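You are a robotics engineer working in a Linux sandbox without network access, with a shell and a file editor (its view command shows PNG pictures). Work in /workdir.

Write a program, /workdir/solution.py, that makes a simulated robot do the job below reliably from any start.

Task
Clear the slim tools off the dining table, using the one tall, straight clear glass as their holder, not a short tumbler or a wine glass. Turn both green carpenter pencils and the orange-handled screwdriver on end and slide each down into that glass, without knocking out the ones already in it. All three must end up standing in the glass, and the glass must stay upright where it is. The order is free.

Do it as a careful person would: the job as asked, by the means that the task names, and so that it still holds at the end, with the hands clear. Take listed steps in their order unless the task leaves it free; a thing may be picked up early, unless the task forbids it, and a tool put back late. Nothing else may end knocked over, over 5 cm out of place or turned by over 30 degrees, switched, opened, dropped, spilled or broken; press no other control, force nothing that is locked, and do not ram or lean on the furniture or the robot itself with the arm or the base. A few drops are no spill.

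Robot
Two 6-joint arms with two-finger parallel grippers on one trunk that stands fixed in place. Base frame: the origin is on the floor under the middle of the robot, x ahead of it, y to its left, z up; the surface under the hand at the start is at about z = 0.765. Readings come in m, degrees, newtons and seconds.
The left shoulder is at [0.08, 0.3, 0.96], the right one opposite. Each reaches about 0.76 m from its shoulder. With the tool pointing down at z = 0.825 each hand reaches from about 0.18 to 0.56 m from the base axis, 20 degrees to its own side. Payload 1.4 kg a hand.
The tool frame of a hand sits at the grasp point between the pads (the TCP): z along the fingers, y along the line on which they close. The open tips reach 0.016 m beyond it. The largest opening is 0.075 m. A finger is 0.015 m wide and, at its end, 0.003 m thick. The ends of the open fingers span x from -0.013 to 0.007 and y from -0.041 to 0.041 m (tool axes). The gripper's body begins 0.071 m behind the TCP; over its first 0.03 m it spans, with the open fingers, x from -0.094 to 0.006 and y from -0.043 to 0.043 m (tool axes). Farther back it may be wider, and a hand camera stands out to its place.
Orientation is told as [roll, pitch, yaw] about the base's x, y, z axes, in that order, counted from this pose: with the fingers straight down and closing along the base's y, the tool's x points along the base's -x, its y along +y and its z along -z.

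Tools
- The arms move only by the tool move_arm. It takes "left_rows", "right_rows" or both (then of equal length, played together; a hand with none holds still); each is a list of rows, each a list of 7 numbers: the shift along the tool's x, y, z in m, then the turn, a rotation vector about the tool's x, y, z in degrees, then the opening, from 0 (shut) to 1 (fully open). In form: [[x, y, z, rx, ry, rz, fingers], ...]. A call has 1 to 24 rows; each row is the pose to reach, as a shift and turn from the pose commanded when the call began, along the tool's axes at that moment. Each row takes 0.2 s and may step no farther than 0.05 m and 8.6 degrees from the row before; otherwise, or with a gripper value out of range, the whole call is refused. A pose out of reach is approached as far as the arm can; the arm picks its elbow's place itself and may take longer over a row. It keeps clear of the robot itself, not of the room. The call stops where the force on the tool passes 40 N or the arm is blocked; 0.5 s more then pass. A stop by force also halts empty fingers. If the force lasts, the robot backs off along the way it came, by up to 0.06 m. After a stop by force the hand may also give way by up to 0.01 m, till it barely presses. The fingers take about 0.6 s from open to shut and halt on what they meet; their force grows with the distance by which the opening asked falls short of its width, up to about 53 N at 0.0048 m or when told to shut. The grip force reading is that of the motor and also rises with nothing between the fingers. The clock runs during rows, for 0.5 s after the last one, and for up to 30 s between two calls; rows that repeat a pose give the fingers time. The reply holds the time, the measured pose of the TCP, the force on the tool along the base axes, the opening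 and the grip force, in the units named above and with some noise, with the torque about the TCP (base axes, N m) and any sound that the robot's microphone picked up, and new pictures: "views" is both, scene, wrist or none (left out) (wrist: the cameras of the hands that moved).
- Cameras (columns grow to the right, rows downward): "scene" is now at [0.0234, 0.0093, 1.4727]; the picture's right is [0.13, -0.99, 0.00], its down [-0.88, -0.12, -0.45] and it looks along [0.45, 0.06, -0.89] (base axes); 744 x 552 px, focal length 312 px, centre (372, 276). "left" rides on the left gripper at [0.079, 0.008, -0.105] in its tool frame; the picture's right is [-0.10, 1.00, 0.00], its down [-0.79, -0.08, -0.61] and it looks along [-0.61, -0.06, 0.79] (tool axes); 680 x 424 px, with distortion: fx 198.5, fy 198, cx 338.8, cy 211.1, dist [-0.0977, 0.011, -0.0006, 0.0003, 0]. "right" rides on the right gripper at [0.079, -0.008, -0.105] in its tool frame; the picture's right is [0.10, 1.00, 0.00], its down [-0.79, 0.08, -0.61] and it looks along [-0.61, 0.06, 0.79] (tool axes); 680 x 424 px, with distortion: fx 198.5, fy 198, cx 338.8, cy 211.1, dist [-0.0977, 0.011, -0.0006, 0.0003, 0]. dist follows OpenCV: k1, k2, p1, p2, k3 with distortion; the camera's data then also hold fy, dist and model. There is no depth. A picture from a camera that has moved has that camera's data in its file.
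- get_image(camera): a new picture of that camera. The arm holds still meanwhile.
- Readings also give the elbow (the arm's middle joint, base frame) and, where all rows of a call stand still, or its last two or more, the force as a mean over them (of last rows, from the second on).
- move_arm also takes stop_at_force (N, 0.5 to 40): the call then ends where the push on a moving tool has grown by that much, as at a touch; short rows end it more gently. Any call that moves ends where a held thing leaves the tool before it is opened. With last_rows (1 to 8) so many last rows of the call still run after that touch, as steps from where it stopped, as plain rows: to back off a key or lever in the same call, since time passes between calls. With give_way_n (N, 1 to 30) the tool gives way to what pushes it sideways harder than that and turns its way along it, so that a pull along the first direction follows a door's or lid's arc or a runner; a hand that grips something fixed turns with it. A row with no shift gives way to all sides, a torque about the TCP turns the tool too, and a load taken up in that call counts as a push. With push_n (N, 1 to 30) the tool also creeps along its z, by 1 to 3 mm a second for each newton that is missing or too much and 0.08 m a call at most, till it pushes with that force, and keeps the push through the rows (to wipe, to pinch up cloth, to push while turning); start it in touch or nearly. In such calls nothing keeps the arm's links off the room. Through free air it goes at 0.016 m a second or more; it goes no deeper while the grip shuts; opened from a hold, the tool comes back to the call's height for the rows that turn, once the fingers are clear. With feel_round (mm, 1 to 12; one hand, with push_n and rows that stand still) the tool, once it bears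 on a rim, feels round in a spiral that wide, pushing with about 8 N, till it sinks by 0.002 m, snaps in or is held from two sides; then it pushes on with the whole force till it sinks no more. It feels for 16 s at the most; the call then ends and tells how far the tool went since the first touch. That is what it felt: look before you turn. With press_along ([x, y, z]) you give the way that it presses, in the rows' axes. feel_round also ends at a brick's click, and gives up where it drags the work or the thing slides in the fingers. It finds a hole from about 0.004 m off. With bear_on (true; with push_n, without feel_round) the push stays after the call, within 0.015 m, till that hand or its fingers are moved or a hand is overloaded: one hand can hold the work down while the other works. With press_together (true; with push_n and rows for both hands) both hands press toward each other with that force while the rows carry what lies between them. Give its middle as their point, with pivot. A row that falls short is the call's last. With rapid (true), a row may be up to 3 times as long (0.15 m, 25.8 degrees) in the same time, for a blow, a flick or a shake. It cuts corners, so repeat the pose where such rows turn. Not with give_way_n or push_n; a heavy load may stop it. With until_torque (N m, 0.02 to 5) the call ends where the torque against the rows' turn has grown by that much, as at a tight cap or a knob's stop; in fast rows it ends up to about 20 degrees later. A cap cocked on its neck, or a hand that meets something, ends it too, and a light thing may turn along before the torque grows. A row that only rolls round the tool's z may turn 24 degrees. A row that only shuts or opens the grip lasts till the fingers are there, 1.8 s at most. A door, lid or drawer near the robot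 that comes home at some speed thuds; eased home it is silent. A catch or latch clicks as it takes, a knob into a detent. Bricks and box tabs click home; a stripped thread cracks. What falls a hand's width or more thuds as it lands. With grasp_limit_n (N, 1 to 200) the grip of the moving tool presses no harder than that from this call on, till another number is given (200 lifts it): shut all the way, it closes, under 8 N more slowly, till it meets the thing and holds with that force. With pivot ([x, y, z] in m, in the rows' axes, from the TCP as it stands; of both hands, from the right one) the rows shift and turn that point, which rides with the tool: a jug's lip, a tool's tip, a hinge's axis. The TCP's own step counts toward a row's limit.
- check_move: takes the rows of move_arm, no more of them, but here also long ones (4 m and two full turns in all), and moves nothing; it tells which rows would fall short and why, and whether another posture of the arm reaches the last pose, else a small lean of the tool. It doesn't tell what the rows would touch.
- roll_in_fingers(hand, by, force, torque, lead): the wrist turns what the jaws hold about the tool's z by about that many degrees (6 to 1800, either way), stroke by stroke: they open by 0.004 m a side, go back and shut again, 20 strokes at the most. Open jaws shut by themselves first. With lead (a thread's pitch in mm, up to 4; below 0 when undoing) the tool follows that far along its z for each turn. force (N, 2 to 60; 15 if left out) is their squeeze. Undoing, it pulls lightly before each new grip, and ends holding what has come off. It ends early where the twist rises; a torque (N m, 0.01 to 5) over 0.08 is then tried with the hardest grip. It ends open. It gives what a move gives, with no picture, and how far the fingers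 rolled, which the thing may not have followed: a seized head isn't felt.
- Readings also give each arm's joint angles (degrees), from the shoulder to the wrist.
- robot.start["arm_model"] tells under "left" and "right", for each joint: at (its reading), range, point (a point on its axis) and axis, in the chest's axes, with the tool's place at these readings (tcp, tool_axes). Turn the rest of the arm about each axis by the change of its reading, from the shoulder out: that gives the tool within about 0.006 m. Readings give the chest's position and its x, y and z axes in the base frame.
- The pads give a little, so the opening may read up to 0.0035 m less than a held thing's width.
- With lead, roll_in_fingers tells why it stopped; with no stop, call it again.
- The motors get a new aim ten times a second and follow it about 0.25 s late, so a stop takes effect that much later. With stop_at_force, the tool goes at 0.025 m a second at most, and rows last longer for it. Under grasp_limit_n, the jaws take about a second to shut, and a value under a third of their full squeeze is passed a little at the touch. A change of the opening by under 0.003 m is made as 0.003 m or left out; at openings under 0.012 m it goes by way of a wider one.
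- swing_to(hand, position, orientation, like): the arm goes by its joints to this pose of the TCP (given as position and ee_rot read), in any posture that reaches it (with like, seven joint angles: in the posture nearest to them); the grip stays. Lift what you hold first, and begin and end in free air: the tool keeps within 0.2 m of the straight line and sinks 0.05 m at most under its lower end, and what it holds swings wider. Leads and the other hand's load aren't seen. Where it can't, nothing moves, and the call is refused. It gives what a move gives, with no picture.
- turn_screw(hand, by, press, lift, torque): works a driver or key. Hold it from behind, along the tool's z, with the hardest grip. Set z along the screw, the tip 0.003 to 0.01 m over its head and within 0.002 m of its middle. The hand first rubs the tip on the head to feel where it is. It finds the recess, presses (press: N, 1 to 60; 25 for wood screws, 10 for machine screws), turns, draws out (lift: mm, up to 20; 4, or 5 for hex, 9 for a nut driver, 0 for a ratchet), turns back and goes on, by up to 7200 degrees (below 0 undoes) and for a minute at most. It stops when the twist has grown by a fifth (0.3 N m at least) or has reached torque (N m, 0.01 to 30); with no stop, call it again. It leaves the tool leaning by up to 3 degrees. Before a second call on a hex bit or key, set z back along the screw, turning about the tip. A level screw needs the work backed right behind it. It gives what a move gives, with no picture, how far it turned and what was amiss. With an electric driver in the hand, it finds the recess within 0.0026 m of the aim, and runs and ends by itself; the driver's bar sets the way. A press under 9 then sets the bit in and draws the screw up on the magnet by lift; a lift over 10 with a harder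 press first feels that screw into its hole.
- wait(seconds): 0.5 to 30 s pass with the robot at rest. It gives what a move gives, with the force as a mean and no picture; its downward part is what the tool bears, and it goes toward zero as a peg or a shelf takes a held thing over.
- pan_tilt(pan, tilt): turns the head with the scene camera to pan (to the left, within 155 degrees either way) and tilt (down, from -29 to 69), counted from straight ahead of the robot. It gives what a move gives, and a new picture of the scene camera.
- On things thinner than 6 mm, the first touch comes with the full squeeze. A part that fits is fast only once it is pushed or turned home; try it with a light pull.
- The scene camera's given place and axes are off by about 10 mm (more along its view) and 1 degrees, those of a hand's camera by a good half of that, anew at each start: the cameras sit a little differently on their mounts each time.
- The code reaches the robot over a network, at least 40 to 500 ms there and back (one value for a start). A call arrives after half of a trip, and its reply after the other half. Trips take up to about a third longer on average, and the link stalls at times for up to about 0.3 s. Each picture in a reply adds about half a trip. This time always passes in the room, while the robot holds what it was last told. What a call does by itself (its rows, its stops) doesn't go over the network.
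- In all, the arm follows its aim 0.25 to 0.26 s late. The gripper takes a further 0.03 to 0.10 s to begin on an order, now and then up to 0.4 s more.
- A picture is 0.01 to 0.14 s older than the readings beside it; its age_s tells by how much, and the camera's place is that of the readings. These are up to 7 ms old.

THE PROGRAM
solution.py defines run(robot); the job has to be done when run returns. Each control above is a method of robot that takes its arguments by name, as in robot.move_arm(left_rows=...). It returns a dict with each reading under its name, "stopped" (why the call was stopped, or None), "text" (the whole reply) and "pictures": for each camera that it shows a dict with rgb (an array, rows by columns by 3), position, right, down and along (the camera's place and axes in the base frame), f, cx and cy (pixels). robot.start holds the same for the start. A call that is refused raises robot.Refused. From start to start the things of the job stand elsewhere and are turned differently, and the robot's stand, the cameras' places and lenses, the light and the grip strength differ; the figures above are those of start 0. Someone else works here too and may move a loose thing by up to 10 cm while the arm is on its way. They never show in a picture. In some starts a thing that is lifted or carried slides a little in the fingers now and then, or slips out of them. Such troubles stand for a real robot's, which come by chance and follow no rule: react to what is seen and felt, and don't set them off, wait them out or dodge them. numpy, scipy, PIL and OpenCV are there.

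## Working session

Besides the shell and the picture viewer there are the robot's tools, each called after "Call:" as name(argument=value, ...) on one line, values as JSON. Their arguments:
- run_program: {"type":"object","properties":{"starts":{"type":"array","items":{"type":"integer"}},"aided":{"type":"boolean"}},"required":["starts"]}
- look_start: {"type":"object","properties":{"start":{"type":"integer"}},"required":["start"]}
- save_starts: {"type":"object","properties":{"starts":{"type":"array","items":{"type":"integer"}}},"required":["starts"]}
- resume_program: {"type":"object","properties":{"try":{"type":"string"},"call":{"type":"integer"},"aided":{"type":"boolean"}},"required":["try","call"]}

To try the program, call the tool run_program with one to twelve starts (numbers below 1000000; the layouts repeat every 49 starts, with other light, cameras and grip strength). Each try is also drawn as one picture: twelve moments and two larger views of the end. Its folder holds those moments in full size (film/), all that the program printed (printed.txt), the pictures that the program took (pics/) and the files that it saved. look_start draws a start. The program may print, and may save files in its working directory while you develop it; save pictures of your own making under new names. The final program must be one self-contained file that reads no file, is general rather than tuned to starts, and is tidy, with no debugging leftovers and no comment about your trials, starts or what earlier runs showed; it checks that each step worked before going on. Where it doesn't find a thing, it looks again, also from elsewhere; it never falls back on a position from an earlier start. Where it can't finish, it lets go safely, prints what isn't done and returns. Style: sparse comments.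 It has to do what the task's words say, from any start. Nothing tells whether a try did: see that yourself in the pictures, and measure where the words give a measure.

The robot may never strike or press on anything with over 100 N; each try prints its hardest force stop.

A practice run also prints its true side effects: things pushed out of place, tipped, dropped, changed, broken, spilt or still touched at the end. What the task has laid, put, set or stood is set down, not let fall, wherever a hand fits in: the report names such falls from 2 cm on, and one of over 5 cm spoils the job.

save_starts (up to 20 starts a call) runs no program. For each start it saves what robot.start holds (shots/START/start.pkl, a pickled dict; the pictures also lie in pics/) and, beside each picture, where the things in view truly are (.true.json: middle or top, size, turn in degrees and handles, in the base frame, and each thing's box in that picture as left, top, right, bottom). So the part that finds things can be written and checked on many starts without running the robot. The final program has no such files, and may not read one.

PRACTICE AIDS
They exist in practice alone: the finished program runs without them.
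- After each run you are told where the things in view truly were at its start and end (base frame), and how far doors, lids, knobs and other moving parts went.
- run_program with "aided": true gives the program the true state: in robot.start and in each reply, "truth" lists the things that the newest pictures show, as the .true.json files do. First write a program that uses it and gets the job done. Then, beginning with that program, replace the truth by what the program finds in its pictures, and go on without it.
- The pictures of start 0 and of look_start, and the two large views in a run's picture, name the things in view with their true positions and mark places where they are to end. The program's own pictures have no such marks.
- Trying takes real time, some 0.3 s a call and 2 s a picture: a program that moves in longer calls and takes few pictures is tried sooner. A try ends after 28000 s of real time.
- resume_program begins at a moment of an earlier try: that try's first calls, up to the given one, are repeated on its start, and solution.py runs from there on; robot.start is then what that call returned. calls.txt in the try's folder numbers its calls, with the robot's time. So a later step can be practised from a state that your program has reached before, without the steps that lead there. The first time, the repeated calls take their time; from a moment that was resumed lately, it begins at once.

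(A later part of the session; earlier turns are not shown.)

```bash
cd /workdir; cat src/p0_head.py src/p5_arm.py src/p7_job.py
```

```text
"""Stands both carpenter pencils and the screwdriver in the tall glass."""
from collections import Counter, namedtuple
from itertools import combinations, product

import cv2
import numpy as np
from scipy import ndimage
from scipy.spatial.transform import Rotation

UP = np.array([0.0, 0.0, 1.0])
TABLE = 0.765
RIM, GLASS_FLOOR = TABLE + 0.15, TABLE + 0.012
BORE_RADIUS, RIM_RADIUS, GLASS_RADIUS = 0.029, 0.031, 0.032

# Lengths run from the butt. The marks are the ends of the green paint, or the orange caps.
Shape = namedtuple("Shape", "count length marks height width")
SHAPES = {
    "pencil": Shape(2, 0.142, (0.0, 0.121), 0.0035, 0.013),
    "screwdriver": Shape(1, 0.204, (0.008, 0.092), 0.0155, 0.033),
}


class Trouble(Exception):
    """A step did not work out."""


def unit(v):
    v = np.asarray(v, float)
    return v / np.maximum(np.linalg.norm(v, axis=-1, keepdims=True), 1e-12)


def dot(a, b):
    return np.sum(a * b, -1)


def apply(matrix, v):
    return np.einsum("...ij,...j->...i", matrix, v)


def vector(*parts):
    return np.stack(np.broadcast_arrays(*parts), -1).astype(float)


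def level(heading):
    return vector(np.cos(heading), np.sin(heading), 0.0)


def turn(axis, angle):
    i, j = (axis + 1) % 3, (axis + 2) % 3
    matrix = np.zeros(np.shape(angle) + (3, 3))
    matrix[..., axis, axis] = 1
    matrix[..., i, i] = matrix[..., j, j] = np.cos(angle)
    matrix[..., j, i], matrix[..., i, j] = np.sin(angle), -np.sin(angle)
    return matrix


def to_segment(points, a, b):
    share = np.clip(dot(points - a, b - a) / dot(b - a, b - a), 0, 1)
    return np.linalg.norm(points - a - share[..., None] * (b - a), axis=-1)


# Motion

class Arm:
    """Plays joint paths as rows and makes up for the friction and droop of the joints."""

    def __init__(self, robot, hand):
        self.robot, self.hand = robot, hand
        self.read(robot.start)
        self.aim, self.way, self.droop = self.q.copy(), np.zeros(6), np.zeros(6)
        self.opening, self.settled = WIDEST, True

    def read(self, reply):
        self.q, self.width = joints(self.hand, reply), reply[self.hand + "_width"]

    def play(self, aims):
        place, axes = forward(self.hand, self.aim)
        places, turns = forward(self.hand, aims)
        rows = np.c_[(places - place) @ axes, Rotation.from_matrix(axes.T @ turns).as_rotvec(degrees=True),
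                     np.full(len(aims), self.opening / WIDEST)]
        reply = self.robot.move_arm(**{self.hand + "_rows": rows.tolist()})
        trace_reply(self, reply, aims[-1])
        self.read(reply)
        moved, self.aim, self.settled = np.any(aims != self.aim), aims[-1], False
        short = "out of reach" in reply["text"] or np.linalg.norm(forward(self.hand, self.q)[0] - places[-1]) > 0.04
        if reply["stopped"] or short:
            self.aim, self.way, self.droop = self.q.copy(), np.zeros(6), np.zeros(6)
            if not reply["stopped"]:
                # A swing to where the hand already is makes that the commanded pose again.
                position, orientation, like = (reply[self.hand + key] for key in ("_position", "_ee_rot", "_joint angles"))
                reply = self.robot.swing_to(hand=self.hand, position=position, orientation=orientation, like=like)
                trace_note(reply)
            if reply["stopped"] or moved:
                raise Trouble(f"the {self.hand} arm was stopped: {reply['stopped'] or 'it fell short'}")

    def settle(self):
        """Lets the soft joints come to rest."""
        if not self.settled:
            reply = self.robot.wait(seconds=2)
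            trace_note(reply)
            self.read(reply)
            self.settled = True

    def grip(self, opening):
        self.opening = float(np.clip(opening, 0, WIDEST))
        self.play(np.tile(self.aim, (3, 1)))

    def follow(self, path, pace=1.0, in_air=True):
        """Goes through these joint readings."""
        path = np.vstack([self.q, path])
        path = np.vstack([np.linspace(a, b, 2 + int(np.abs(b - a).max() / 0.02))[1:] for a, b in zip(path, path[1:])])
        aims, way = [self.aim], self.way
        for q, step in zip(path, np.diff(np.vstack([self.q, path]), axis=0)):
            way = np.clip(way + step / 0.002, -1, 1)
            aims.append(np.clip(q + FRICTION * way + self.droop, LOWEST + 0.005, HIGHEST - 0.005))
        aims = np.array(aims)
        places, axes = forward(self.hand, aims)
        turns = Rotation.from_matrix(np.swapaxes(axes[:-1], 1, 2) @ axes[1:]).magnitude()
        efforts = np.maximum.reduce([np.linalg.norm(np.diff(places, axis=0), axis=1) / 0.03, turns / 0.09,
                                     np.abs(np.diff(aims, axis=0)).max(1) / 0.1]) / pace
        efforts = np.r_[0, np.cumsum(efforts + 1e-9)]
        calls = int(efforts[-1] / 22) + 1
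        share = np.linspace(0, 1, int(efforts[-1] / calls) + 2)[1:]
        share = np.r_[share - np.sin(2 * np.pi * share) / (4 * np.pi), 1]
        for call in range(calls):
            self.play(vector(*(np.interp((call + share) * efforts[-1] / calls, efforts, a) for a in aims.T)))
        self.way = way
        if in_air:
            self.droop = np.clip(self.aim - self.q - FRICTION * way, -0.05, 0.05)


# The job

class Tool:
    """A tool on the table. Its state in the belief is the middle of its marks and its heading."""

    def __init__(self, kind, name):
        self.kind, self.name, self.shape = kind, name, SHAPES[kind]
        self.sure, self.tries = 0.0, 0

    def line(self, state):
        """Butt and way."""
        x, y, heading = np.moveaxis(state[self.name], -1, 0)
        return vector(x, y, TABLE + self.shape.height) - np.mean(self.shape.marks) * level(heading), level(heading)

    def marks(self, state):
        butt, way = self.line(state)
        return [butt + along * way for along in self.shape.marks]

    def ends(self, state):
        butt, way = self.line(state)
        return butt, butt + self.shape.length * way


Carried = namedtuple("Carried", "arm kind plan tried")
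NOISE = {"pencil": (0.0006, 0.0012), "screwdriver": (0.0012, 0.003)}
HELD_NOISE = {"pencil": (0.0006, 0.0015), "screwdriver": (0.0012, 0.004)}
PLAY = {"pencil": (0.007, 0.002, 0.0005, 0.2, 0.015), "screwdriver": (0.007, 0.003, 0.0015, 0.2, 0.06)}
EMPTY = 0.0015


class Job:
    def __init__(self, robot):
        self.robot = robot
        self.arms = {hand: Arm(robot, hand) for hand in SIDE}
        self.belief = Belief(robot.start)
        self.room = Room(self.belief)
        self.planner = Planner(self.belief, self.room)
        self.first_views = [View(robot.start, hand, self.arms) for hand in SIDE]
        self.tools, self.names = [], 0
        self.stowed = dict.fromkeys(SHAPES, 0)
        self.contents, self.recount = [], 0
        self.views, self.rims = [], []
        self.calibrated = set()
        self.pan = 0.0
        self.carried, self.setbacks = None, 0

    # Looking

    def picture(self, camera, pan=None):
        if camera in SIDE:
            self.arms[camera].settle()
        if pan is None:
            reply = self.robot.get_image(camera=camera)
        else:
            self.pan, reply = pan, self.robot.pan_tilt(pan=float(pan), tilt=62.0)
        trace_note(reply)
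        return self.belief.correct(View(reply, camera, self.arms))

    def head_picture(self, point):
        pan = np.clip(np.degrees(np.arctan2(point[1], point[0])), -80, 80)
        return self.picture("scene", pan if abs(pan - self.pan) > 25 else None)

    def notice(self, view):
        """Takes in a picture; returns the names of the things that it shows."""
        if view.camera in SIDE and view.width[view.camera] > 0.07:
            self.see_fingers(view)
        seen = {"glass"} if self.room.glass is not None and self.see_glass(view) else set()
        for kind in SHAPES:
            seen |= self.see_lying(self.belief.correct(view), kind)
        self.belief.correct(view)
        self.refresh()
        trace_belief(self, view.camera, seen)
        return seen

    def refresh(self):
        self.room.rods = {tool.name: (*tool.ends(self.belief), tool.shape.width / 2 - 0.007) for tool in self.tools}
        if self.room.glass is not None:
            self.room.glass = vector(*self.belief["glass"], 0)

    def see_fingers(self, view):
        hand = view.camera
        for side in (1, -1):
            def tip(state):
                place, axes = self.belief.tool_pose(hand, view.q[hand], state)
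                return place + axes @ (0.005, side * (view.width[hand] / 2 + 0.0015), 0.017)
            pixel = find_fingertip(view, self.belief.correct(view).project(tip(self.belief)))
            if pixel is not None:
                surprise = self.belief.update(self.belief.point_misfit(view, pixel, tip, 1.5), 12)
                trace("   fingertip", side, surprise)

    def see_glass(self, view, least=0.35):
        rim = vector(*self.belief["glass"], RIM)
        if unit(self.belief.correct(view).eye - rim)[2] < 0.35:
            return False
        rims = [(score, at) for score, at in find_rims(view, rim - 0.125, rim + 0.125, least) if view.shows(at)]

        def misfit(at):
            noise = np.hypot(0.6, 0.001 * view.focal[0] / np.linalg.norm(at - view.eye))
            return self.belief.point_misfit(view, view.project(at), lambda s: vector(*s["glass"].T, RIM), noise)

        for score, at in rims:
            trace("   rim", view.camera, score, ((at - rim) * 1000).round(1), self.belief.update(misfit(at), 0))
            if score > 0.5 * rims[0][0] and self.belief.update(misfit(at), 20) < 20:
                return True
        # Only the head is far enough to tell a shifted glass from other rings by its size.
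        if view.camera == "scene" and view.shows(rim) and not hidden(view, rim):
            for score, at in rims:
                if score > 0.6 and self.room.lookup(self.room.prisms[1][0], at) > 0:
                    trace("   GLASS MOVED")
                    self.belief.reset("glass", at[:2], 0.1)
                    self.belief.update(misfit(at))
                    return True
        return False

    def see_lying(self, view, kind):
        sightings = [s for s in find_lying(view, kind) if self.may_lie(view, s)]
        tools = [tool for tool in self.tools if tool.kind == kind]

        def match(tool, sighting, gate):
            marks = tool.marks(self.belief)
            if to_segment(sighting.marks.mean(0), *marks) > 0.09:
                return np.inf
            agree = np.sign((sighting.marks[1] - sighting.marks[0]) @ (marks[1] - marks[0]) + 1e-12)
            order = slice(None, None, int(agree))
            surprise = self.belief.update(self.belief.rod_misfit(
                view, view.project(sighting.marks)[order], sighting.clear[order], tool.marks, NOISE[kind]), gate)
            if surprise < gate:
                tool.sure += agree * sighting.sure * 0.3 / np.linalg.norm(marks[0] - view.eye)
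                if tool.sure < 0:
                    tool.sure *= -1
                    self.belief[tool.name][2] += np.pi
            return surprise + 4 * np.sum(~sighting.clear)

        seen, used = set(), set()
        pairs = [(match(tool, s, 0), i, j) for i, tool in enumerate(tools) for j, s in enumerate(sightings)]
        for first, i, j in sorted(pairs):
            tool, sighting = tools[i], sightings[j]
            if tool.name in seen or j in used or first > 100:
                continue
            if is_whole(sighting) and match(tool, sighting, 0) > 25:
                # Either the tool was nudged, or the arm sags otherwise in this posture.
                self.belief.loosen(tool.name, [0.01, 0.01, 0.05])
                if view.camera in SIDE:
                    self.belief.loosen(view.camera + " offset", 0.015)
            if match(tool, sighting, 25) < 25:
                seen.add(tool.name)
                used.add(j)
        trace("   lying", kind, [(s.marks.mean(0)[:2].round(3), is_whole(s), round(float(s.sure), 1)) for s in sightings], [(round(float(p), 1), i, j) for p, i, j in pairs if p < np.inf])
        for j, sighting in enumerate(sightings):
            middle, way = sighting.marks.mean(0), sighting.marks[1] - sighting.marks[0]
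            if j in used or not is_whole(sighting):
                continue
            unseen = sorted((t for t in tools if t.name not in seen),
                            key=lambda t: np.linalg.norm(self.belief[t.name][:2] - middle[:2]))
            moved = unseen and np.linalg.norm(self.belief[unseen[0].name][:2] - middle[:2]) < 0.14
            if moved and (len(tools) + self.stowed[kind] >= SHAPES[kind].count or self.in_view(view, unseen[0])):
                tool = unseen[0]
                tool.sure = min(tool.sure, 0.5)
                way = np.copysign(1, way @ tool.line(self.belief)[1]) * way
            elif len(tools) < SHAPES[kind].count:
                self.names += 1
                tool = Tool(kind, f"{kind} {self.names}")
                tools.append(tool)
                self.tools.append(tool)
            else:
                continue
            trace("   PLACED", tool.name, middle)
            self.belief.reset(tool.name, [*middle[:2], np.arctan2(way[1], way[0])], [0.1, 0.1, 0.5])
            match(tool, sighting, np.inf)
            seen.add(tool.name)
        if kind == "screwdriver" and view.camera in SIDE and not seen:
            seen = {tool.name for tool in tools if self.see_end_on(view, tool)}
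        return seen

    def see_end_on(self, view, tool):
        """Close by and end on, no more than the front cap and the dark handle may show."""
        first, last = tool.marks(self.belief)
        handle = view.sample(view.grey, np.linspace(first, (first + last) / 2, 8) + 0.006 * UP)
        return handle.min() < 0.42 and self.see_cap(view, lambda state: tool.marks(state)[1])

    def see_cap(self, view, model):
        """Takes in an orange cap that shows near the point model(state)."""
        at = model(self.belief)
        noise = 0.0035 * view.focal[0] / np.linalg.norm(at - view.eye)
        caps = find_caps(Plane(view, at, unit(at - view.eye)))
        misfits = [self.belief.point_misfit(view, view.project(cap.mean(0)), model, noise) for cap in caps]
        trace("   cap", view.camera, [round(self.belief.update(m, 0), 1) for m in misfits])
        return any(self.belief.update(misfit, 12) < 12 for misfit in misfits)

    def may_lie(self, view, sighting):
        if self.room.lookup(self.room.inland, sighting.marks).min() < -0.06:
            return False
        in_glass = any(self.stowed.values()) and behind_glass(view, sighting.marks, self.room.glass, self.room.glass_top)
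        return not np.all(in_glass) and self.room.lookup(self.room.prisms[0][0], sighting.marks).max() > 0.01

    def in_view(self, view, tool):
        marks = np.array(tool.marks(self.belief))
        return view.shows(marks).all() and not hidden(view, marks).any()

    def survey(self):
        """With the arms out of the way, maps the table and finds the tools that lie on it."""
< truncated lines 333-500 >
....belief)[0])))

    def approach(self, tool):
        """Brings a hand over the tool, looking on the way, and returns the plan that holds there."""
        plan = NO_PLAN
        for _ in range(8):
            plan = self.planner.plan(tool, *tool.line(self.belief), plan)
            trace("PLAN", tool.name, plan)
            if not np.isfinite(plan.cost):
                raise Trouble(f"no grip on the {tool.kind} is within reach")
            arm = self.arms[plan.hand]
            if plan.hand not in self.calibrated:
                self.calibrate(plan.hand, tool.marks(self.belief)[0])
                continue
            goal = self.belief.solve(arm.hand, *grip_pose(tool.kind, plan.grip, *tool.line(self.belief), HOVER))[0]
            if self.pose(arm)[0][2] > RIM + 0.1:
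                path = self.room.route(arm.hand, arm.q, goal, WIDEST)
                high = np.nonzero(forward(arm.hand, path)[0][:, 2] > RIM + 0.09)[0]
                self.travel(arm, path[min(high.max(initial=0) + 1, len(path) - 1)], WIDEST)
                self.notice(self.head_picture(tool.marks(self.belief)[0]))
                self.notice(self.picture(arm.hand))
                continue
            self.travel(arm, goal, jaw_gap(tool.kind, plan.grip))
            if not self.see_tool(tool, arm):
                self.planner.failed[plan.hand, plan.grip] += 0.7
                raise Trouble(f"the {tool.kind} is no longer where it was")
            place, axes = grip_pose(tool.kind, plan.grip, *tool.line(self.belief), HOVER)
            cost = self.planner.gripping(arm.hand, tool.kind, plan.grip,
                                         *(v[None] for v in tool.line(self.belief)), [tool.name])[0][0]
            here, here_axes = self.pose(arm)
            if np.isfinite(cost) and np.linalg.norm(place - here) < 0.02 and axes[:, 0] @ here_axes[:, 0] > 0.97:
                return plan
        raise Trouble(f"the hand did not get over the {tool.kind}")

    def pick(self, tool, plan):
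        arm, kind = self.arms[plan.hand], tool.kind
        self.planner.failed[plan.hand, plan.grip] += 0.7
        for _ in range(4):
            self.glide(arm, *grip_pose(kind, plan.grip, *tool.line(self.belief), 0.018))
            seen = self.see_tool(tool, arm)
            place, axes = grip_pose(kind, plan.grip, *tool.line(self.belief))
            off = np.linalg.norm((place - self.pose(arm)[0])[:2])
            if not seen or off > 0.02:
                raise Trouble(f"the {kind} is no longer where it was")
            if off < 0.004:
                break
        self.touch_table(arm, place, axes)
        self.belief.reset("hold", Hold.of(kind, *tool.line(self.belief), *self.pose(arm)).state,
                          [0.003, 0.002, 0.001, 0.04, 0.015])
        self.carried, self.setbacks = Carried(arm, kind, plan, []), 0
        self.tools.remove(tool)
        self.refresh()
        arm.grip(0)
        trace_hold(self)
        self.check_grip()
        self.withdraw(arm, HOVER * UP)
        self.check_grip()

    def held_sightings(self, view):
        """A measurement for each thing in the picture that may be the held tool."""
        kind, shape = self.carried.kind, SHAPES[self.carried.kind]
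        alongs = np.array(shape.marks if kind == "pencil" else (shape.marks[1], shape.length))

        def marks(state):
            return [self.held_point(along, state) for along in alongs]

        def mistakable(points):
                return on_rim(view, points, self.room.glass)
            return behind_glass(view, points, self.room.glass) & (self.stowed[kind] > 0)

        a, b = marks(self.belief)
        way, sight = unit(b - a), a - self.belief.correct(view).eye
        plane = Plane(view, a, unit(sight - (sight @ way) * way), mistakable)
        for sighting in find_pencils(plane) if kind == "pencil" else find_blades(plane, way):
            astray = to_segment(sighting.marks.mean(0), a, b) if kind == "pencil" else np.linalg.norm(sighting.marks[0] - a)
            if astray < 0.05:
                order = slice(None, None, 1 if (sighting.marks[1] - sighting.marks[0]) @ way > 0 else -1)
                ends = sighting.marks[order]
                clear = sighting.clear[order] & ~hidden(view, ends, 0) & ~mistakable(ends)
                clear[0] |= kind == "screwdriver"
                clear &= np.abs(alongs - self.hold().state[0]) > 0.025
                trace("   held", view.camera, clear, ((ends - [a, b]) * 1000).round(0).tolist())
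                yield self.belief.rod_misfit(view, view.project(ends), clear, marks, HELD_NOISE[kind])

    def see_held(self, views):
        """Measures how the tool lies in the hand, first by its line, then by its marks; returns if it was seen."""
        def take(misfit, part, gate=14):
            return self.belief.update(lambda state: misfit(state)[:, part], gate)

        line, marks, taken = slice(0, 2), slice(2, None), []
        for options in [list(self.held_sightings(view)) for view in views]:
            best = min(options, key=lambda misfit: take(misfit, line, 0), default=None)
            trace("    fit line", [round(take(m, line, 0), 1) for m in options])
            if best and take(best, line) < 14:
                taken.append(best)
        for misfit in taken:
            trace("    fit marks", round(take(misfit, marks, 0), 1))
            take(misfit, marks)
        if self.carried.kind == "screwdriver" and not taken:
            # It may have swung in the fingers; the cap tells where to seek the shaft next time.
            for view in views:
                self.see_cap(self.belief.correct(view), lambda state: self.held_point(self.hold().shape.marks[1], state))
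        trace_hold(self)
        return bool(taken)

    def look_at_work(self, play):
        """Looks at the glass and at the held tool, which may have slid by play; returns if each was seen."""
        self.carried.arm.settle()
        self.check_grip()
        views = [self.head_picture(self.room.glass), self.picture(self.carried.arm.hand)]
        glass = any([self.see_glass(view) for view in views])
        self.refresh()
        sigma = np.array(PLAY[self.carried.kind])
        self.belief.loosen("hold", play * sigma)
        # Shift and yaw stay small between the pads.
        self.belief.update(lambda state: (state["hold"] / sigma)[:, 2::2] / 2)
        held = self.see_held(views)
        trace_belief(self, "both", (glass, held))
        return glass, held

    def lay_down(self):
        """Sets the held tool down on bare table, where it can be taken well."""
        arm, kind, plan, _ = self.carried
        target, grip = plan.target, self.hold().grip(plan.grip)
        if target is None or self.setbacks:
            places = self.planner.better_places(kind, self.pose(arm)[0])
            cost, target = self.planner.laying(arm.hand, kind, grip, arm.q, places)
            if not np.isfinite(cost):
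                raise Trouble(f"there is no place to lay the {kind} down")
        self.travel(arm, self.belief.solve(arm.hand, *grip_pose(kind, grip, *target, HOVER))[0], load=self.hold().load())
        self.look_at_work(1)
        grip = self.hold().grip(grip)
        self.glide(arm, *grip_pose(kind, grip, *target, 0.015))
        self.check_grip()
        self.touch_table(arm, *grip_pose(kind, grip, *target))
        self.let_go(jaw_gap(kind, grip))
        self.withdraw(arm, HOVER * UP)

    def let_go(self, opening):
        arm, self.carried = self.carried.arm, None
        if not self.setbacks:
            self.planner.failed.clear()
        arm.grip(opening)

    def bring_to_glass(self):
        """Turns the held tool on end beside the glass's mouth; returns the hand's heading."""
        arm, kind = self.carried[:2]
        blind, seen = np.zeros(len(HEADINGS)), False
        for _ in range(6):
            cost, q = self.planner.standing(arm.hand, self.hold())
            cost += blind + 0.3 * np.abs(q - arm.q).max(-1)
            best = cost.argmin()
            trace("   heading", np.degrees(HEADINGS[best]), cost[best])
            if not np.isfinite(cost[best]):
                raise Trouble(f"the {kind} cannot be brought to the glass as it is held")
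            shift = np.linalg.norm(forward(arm.hand, q[best])[0] - forward(arm.hand, arm.q)[0])
            if seen and shift < 0.03 and self.foot()[2] > RIM + 0.015:
                return HEADINGS[best]
            self.travel(arm, q[best], load=self.hold().load())
            seen = all(self.look_at_work(1))
            blind += 2 * (not seen) * (np.cos(HEADINGS - HEADINGS[best]) > 0.85)
        raise Trouble(f"the {kind} or the glass is not in sight")

    def stand_in_glass(self):
        """Slides the held tool down into the glass along its own length and leaves it there."""
        arm, kind, _, tried = self.carried
        heading = self.bring_to_glass()
        foot, top = self.planner.entry(arm.hand, self.hold(), heading, self.contents, tried)
        down = unit(foot - top)

        def on_line(height):
            return self.room.glass + foot + down * (height - foot[2]) / down[2]

        def go(height):
            return self.glide(arm, *self.hold().upright(on_line(height), heading, down), 0.5)[2]

        def check():
            lost = not self.look_at_work(0.3)[1] and self.foot()[2] > RIM
            if lost or np.linalg.norm(self.foot() - on_line(self.foot()[2])) > 0.02:
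                raise Trouble(f"the {kind} is not in line with the glass")

        go(RIM + OVER_RIM)
        check()
        height = RIM + 0.014
        go(height)
        tried.append(top)
        while height > (bottom := max(lowest_foot(self.hold(), foot, heading, down), GLASS_FLOOR - 0.008)) + 0.001:
            before, height, droop = height, max(height - 0.012, bottom), arm.droop
            lag = go(height)
            trace("   down", height, lag * 1000)
            if lag > 0.0045 and height > GLASS_FLOOR + 0.004:
                lag = go(height)
                trace("   down again", height, lag * 1000)
            trace_hold(self)
            self.check_grip()
            if lag > 0.0045:
                arm.droop = droop
                self.glide(arm, *self.pose(arm), in_air=False)
                break
            if height < RIM - 0.045 <= before:
                check()
        trace("   RELEASE at", (self.foot()[2] - GLASS_FLOOR) * 1000)
        if self.foot()[2] > max(bottom, GLASS_FLOOR) + (0.012 if len(tried) < 3 else 0.03):
            if kind == "screwdriver" and self.contents and self.foot()[2] < RIM - 0.08:
                # The handle rests on a pencil: rocking it tips that pencil toward the wall.
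                nearest = min((end for _, end in self.contents), key=lambda end: np.linalg.norm(end - top))
                rocked = unit(down - 0.13 * unit(nearest - top + 1e-6))
                self.glide(arm, *self.hold().upright(self.foot() - 0.003 * UP, heading, rocked), 0.4, in_air=False)
                self.withdraw(arm, 0.015 * UP)
            go(RIM + OVER_RIM)
            raise Trouble(f"the {kind} did not slide down")
        self.left_at_glass()
        self.stowed[kind] += 1
        self.let_go(arm.width + 0.011)
        self.withdraw(arm, (0.03 if kind == "pencil" else 0.01) * UP)
            arm.grip(WIDEST)
        self.withdraw(arm, 0.04 * UP - 0.07 * level(heading))

    def left_at_glass(self):
        """Notes that the carried tool may now stand in the glass."""
        if self.carried.kind == "pencil":
            self.recount = self.stowed["pencil"] + 1
        else:
            self.room.glass_top = GLASS_FLOOR + SHAPES["screwdriver"].length

    def back_off(self):
        """After a setback, finds out if the tool is still held and lifts the hands clear."""
        self.setbacks += 1
        if self.carried:
            self.carried.arm.grip(0)
            if self.carried.arm.width < EMPTY:
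                if np.linalg.norm((self.foot() - self.room.glass)[:2]) < 0.08:
                    self.left_at_glass()
                self.let_go(0.025)
        for arm in self.arms.values():
            lowest = self.foot() if self.carried and arm is self.carried.arm else self.pose(arm)[0]
            on_end = self.pose(arm)[0][2] - lowest[2] > 0.08
            at_glass = self.room.glass is not None and np.linalg.norm((lowest - self.room.glass)[:2]) < 0.06
            rise = (self.room.glass_top + OVER_RIM if on_end or at_glass else TABLE + HOVER) - lowest[2]
            if rise > 0.01:
                self.withdraw(arm, rise * UP)

    # The whole

    def unfold(self):
        for arm in self.arms.values():
            raised = arm.q + np.radians([0, -15, 0, 5, 0, 0])
            arm.follow([raised, np.r_[raised[0], PARKED[1:]], PARKED])

    def next_tool(self):
        """Pencils go first, for the screwdriver's handle would be in the fingers' way."""
        for kind, shape in SHAPES.items():
            if not self.stowed["screwdriver"]:
                if self.stowed[kind] < shape.count and not self.lying(kind):
                    self.search(kind)
                tools = [tool for tool in self.lying(kind) if tool.tries < 5]
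                if tools:
                    return min(tools, key=lambda tool: tool.tries + np.linalg.norm(self.belief[tool.name][:2]))
        return None

    def step(self):
        """Does what is due next; returns True when nothing is."""
        if self.carried:
            if self.carried.plan.target or self.setbacks >= 3:
                self.lay_down()
            else:
                self.stand_in_glass()
            return False
        most, self.recount = self.recount, 0
        if most:
            self.look_into_glass(most)
        self.survey()
        tool = self.next_tool()
        if tool:
            tool.tries += 1
            self.pick(tool, self.approach(tool))
        return tool is None

    def attempt(self, action):
        try:
            return action()
        except (Trouble, self.robot.Refused) as trouble:
            print("Setback:", trouble)
            trace("SETBACK", trouble)
            if action != self.back_off:
                self.attempt(self.back_off)
            return False

    def work(self):
        self.attempt(self.unfold)
        for _ in range(45):
            if self.attempt(self.step) or self.setbacks > 12:
                break
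        for _ in range(3):
            if self.carried:
                self.attempt(self.lay_down)
        for arm in self.arms.values():
            self.attempt(lambda: self.park(arm))
        undone = [f"{shape.count - self.stowed[kind]} {kind}" for kind, shape in SHAPES.items()
                  if self.stowed[kind] < shape.count]
        print("Not done: " + " and ".join(undone) + " not in the glass" if undone else "All three stand in the glass.")


def run(robot):
    trace_note(robot.start)
    Job(robot).work()
```

```bash
cd /workdir; sed -n 198,372p src/p7_job.py
```

```text
        return view.shows(marks).all() and not hidden(view, marks).any()

    def survey(self):
        """With the arms out of the way, maps the table and finds the tools that lie on it."""
        for arm in self.arms.values():
            self.park(arm)
        views = self.views = [self.picture("scene", pan) for pan in (40, -40, 0)]
        self.room.scan(views)
        if not self.room.prisms:
            self.room.furnish(views[-1], [], [])
        if self.room.glass_top > RIM:
            self.stowed["screwdriver"] = int(any(shows_handle(view, self.room.glass) for view in views))
            self.room.glass_top = self.room.glass_top if self.stowed["screwdriver"] else RIM
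        seen = set().union(*(self.notice(view) for view in views[::-1]))
        self.tools = [t for t in self.tools if t.name in seen or not any(self.in_view(view, t) for view in views)]
        self.stowed["pencil"] = min(self.stowed["pencil"], SHAPES["pencil"].count - len(self.lying("pencil")))
        while self.first_views:
            self.notice(self.first_views.pop())
        self.map_room()
        if "glass" not in seen and not self.stowed["screwdriver"]:
            self.find_glass()

    def map_room(self):
        views = [self.belief.correct(view) for view in self.views]
        self.room.scan(views)
        self.rims = []
        for score, at in find_rims(views[-1], (0.1, -0.8), (1.0, 0.8)):
            if self.room.lookup(self.room.inland, at) > -0.05 and not hidden(views[-1], at, 0):
                self.rims.append((score, at))
        glass = self.room.glass
        others = [at for score, at in self.rims if score > 0.4 and (glass is None or np.hypot(*(at - glass)[:2]) > 0.06)]
        self.room.furnish(views[-1], [tool.ends(self.belief) for tool in self.tools], others)
        self.refresh()
        trace_room(self)

    def find_glass(self):
        """The glass is a lone rim near the robot that has the right size from above, too."""
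        def rank(rim):
            neighbours = sum(np.linalg.norm(at - rim[1]) < 0.14 for _, at in self.rims) - 1
            return 0.2 * min(neighbours, 2) + np.linalg.norm(rim[1][:2]) - 0.6 * rim[0]

        pixels = [self.views[-1].project(at) for _, at in sorted(self.rims, key=rank)[:4]]
        for pixel in pixels:
            at = Plane(self.belief.correct(self.views[-1]), RIM * UP, UP).points(pixel)
            self.belief.reset("glass", at[:2], 0.1)
            self.room.glass = at * (1, 1, 0)
            self.see_glass(self.views[-1], 0.25)
            self.map_room()
            try:
                view = self.look_down(None, vector(*self.belief["glass"], RIM), 0.22)
            except Trouble:
                continue
            self.notice(view)
            rim = vector(*self.belief["glass"], RIM)
            if find_rims(view, rim - 0.015, rim + 0.015, 0.45):
                return
        self.room.glass = None
        raise Trouble("the tall glass was not found")

    def look_down(self, hand, target, distance):
        """A picture of target from above, by this hand or by the one that gets there best."""
        options = {h: self.planner.viewpoint(h, self.arms[h].q, target, distance) for h in ([hand] if hand else SIDE)}
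        hand = min(options, key=lambda h: options[h][1])
        if not np.isfinite(options[hand][1]):
            raise Trouble("no place to look from")
        self.travel(self.arms[hand], options[hand][0], WIDEST)
        return self.picture(hand)

    def calibrate(self, hand, point):
        """Two looks from above teach where this hand and its camera truly are."""
        if hand not in self.calibrated:
            self.calibrated.add(hand)
            for target, distance in ((point, 0.36), (vector(*self.belief["glass"], RIM), 0.24)):
                try:
                    self.notice(self.look_down(hand, target, distance))
                except Trouble as trouble:
                    trace("   no look", trouble)
                    continue
            self.map_room()

    def look_into_glass(self, most):
        view = self.look_down(None, vector(*self.belief["glass"], RIM), 0.22)
        if "glass" in self.notice(view):
            self.contents = find_standing(view, self.room.glass, min(most, SHAPES["pencil"].count))
            self.stowed["pencil"] = max(len(self.contents), self.stowed["pencil"])

    def search(self, kind):
        """Looks over the table with the hand cameras for a tool that the head does not see."""
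        for x, y in ((0.2, -0.52), (0.2, 0.52), (0.4, -0.3), (0.4, 0.3), (0.3, 0), (0.6, 0), (0.55, -0.5), (0.55, 0.5)):
            target = vector(x, y, TABLE)
            if self.room.lookup(self.room.inland, target) > -0.1:
                try:
                    self.notice(self.look_down(None, target, 0.36))
                except Trouble:
                    continue
                if self.lying(kind):
                    break
        self.map_room()

    def lying(self, kind):
        return [tool for tool in self.tools if tool.kind == kind]

    # Moving

    def park(self, arm):
        if np.abs(arm.q - PARKED).max() > 0.1:
            arm.follow(self.room.route(arm.hand, arm.q, PARKED, max(arm.width, arm.opening)))

    def travel(self, arm, goal, opening=None, load=()):
        for other in self.arms.values():
            if other is not arm:
                self.park(other)
        if opening is not None:
            arm.opening = opening
        arm.follow(self.room.route(arm.hand, arm.q, goal, max(arm.width, arm.opening), load))
        self.belief.loosen(arm.hand + " offset", 0.003)

    def pose(self, arm):
        return self.belief.tool_pose(arm.hand, arm.q)

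    def glide(self, arm, place, axes=None, pace=0.7, in_air=True):
        """Moves the hand in a straight line; returns by how much it missed the place."""
        start, start_axes = self.pose(arm)
        swing = Rotation.from_matrix(start_axes.T @ (start_axes if axes is None else axes)).as_rotvec()
        share = np.linspace(0, 1, 9)[1:, None]
        path, slack = self.belief.solve(arm.hand, start + share * (place - start),
                                        start_axes @ Rotation.from_rotvec(share * swing).as_matrix())
        if slack.min() < -0.05:
            raise Trouble(f"the {arm.hand} hand cannot reach there")
        arm.follow(path, pace, in_air)
        return self.pose(arm)[0] - place

    def withdraw(self, arm, shift):
        """Moves away by shift, or rises by the shoulder where that is out of reach."""
        place, axes = self.pose(arm)
        if self.belief.solve(arm.hand, place + shift, axes)[1] > 0.01:
            self.glide(arm, place + shift)
        else:
            reach = max(np.linalg.norm((place - mount(arm.hand))[:2]), 0.2)
            arm.follow([arm.q - np.eye(6)[1] * shift[2] / reach], 0.7)

    def touch_table(self, arm, place, axes):
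        """Lowers the hand in small steps till it no longer follows."""
        before = np.inf
        for depth in np.arange(0, 0.025, 0.003):
            lag = self.glide(arm, place - depth * UP, axes, 0.4, in_air=False)[2]
            trace("   touch", depth, lag * 1000)
            if lag > max(0.003, before + 0.0018):
                return
            before = lag
        raise Trouble("the table was not felt")

    # Handling

    def hold(self, state=None):
        return Hold(self.carried.kind, (state or self.belief)["hold"])

    def held_point(self, along, state):
        place, axes = self.belief.tool_pose(self.carried.arm.hand, self.carried.arm.q, state)
        return place + apply(axes, self.hold(state).point(along))

    def foot(self):
        place, axes = self.pose(self.carried.arm)
        return place + axes @ self.hold().foot()[0]

    def check_grip(self):
        if self.carried.arm.width < EMPTY:
            raise Trouble(f"the {self.carried.kind} is not in the fingers")

    def see_tool(self, tool, arm):
        return (tool.name in self.notice(self.picture(arm.hand))
                or tool.name in self.notice(self.head_picture(tool.marks(self.belief)[0])))

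    def approach(self, tool):
        """Brings a hand over the tool, looking on the way, and returns the plan that holds there."""
```

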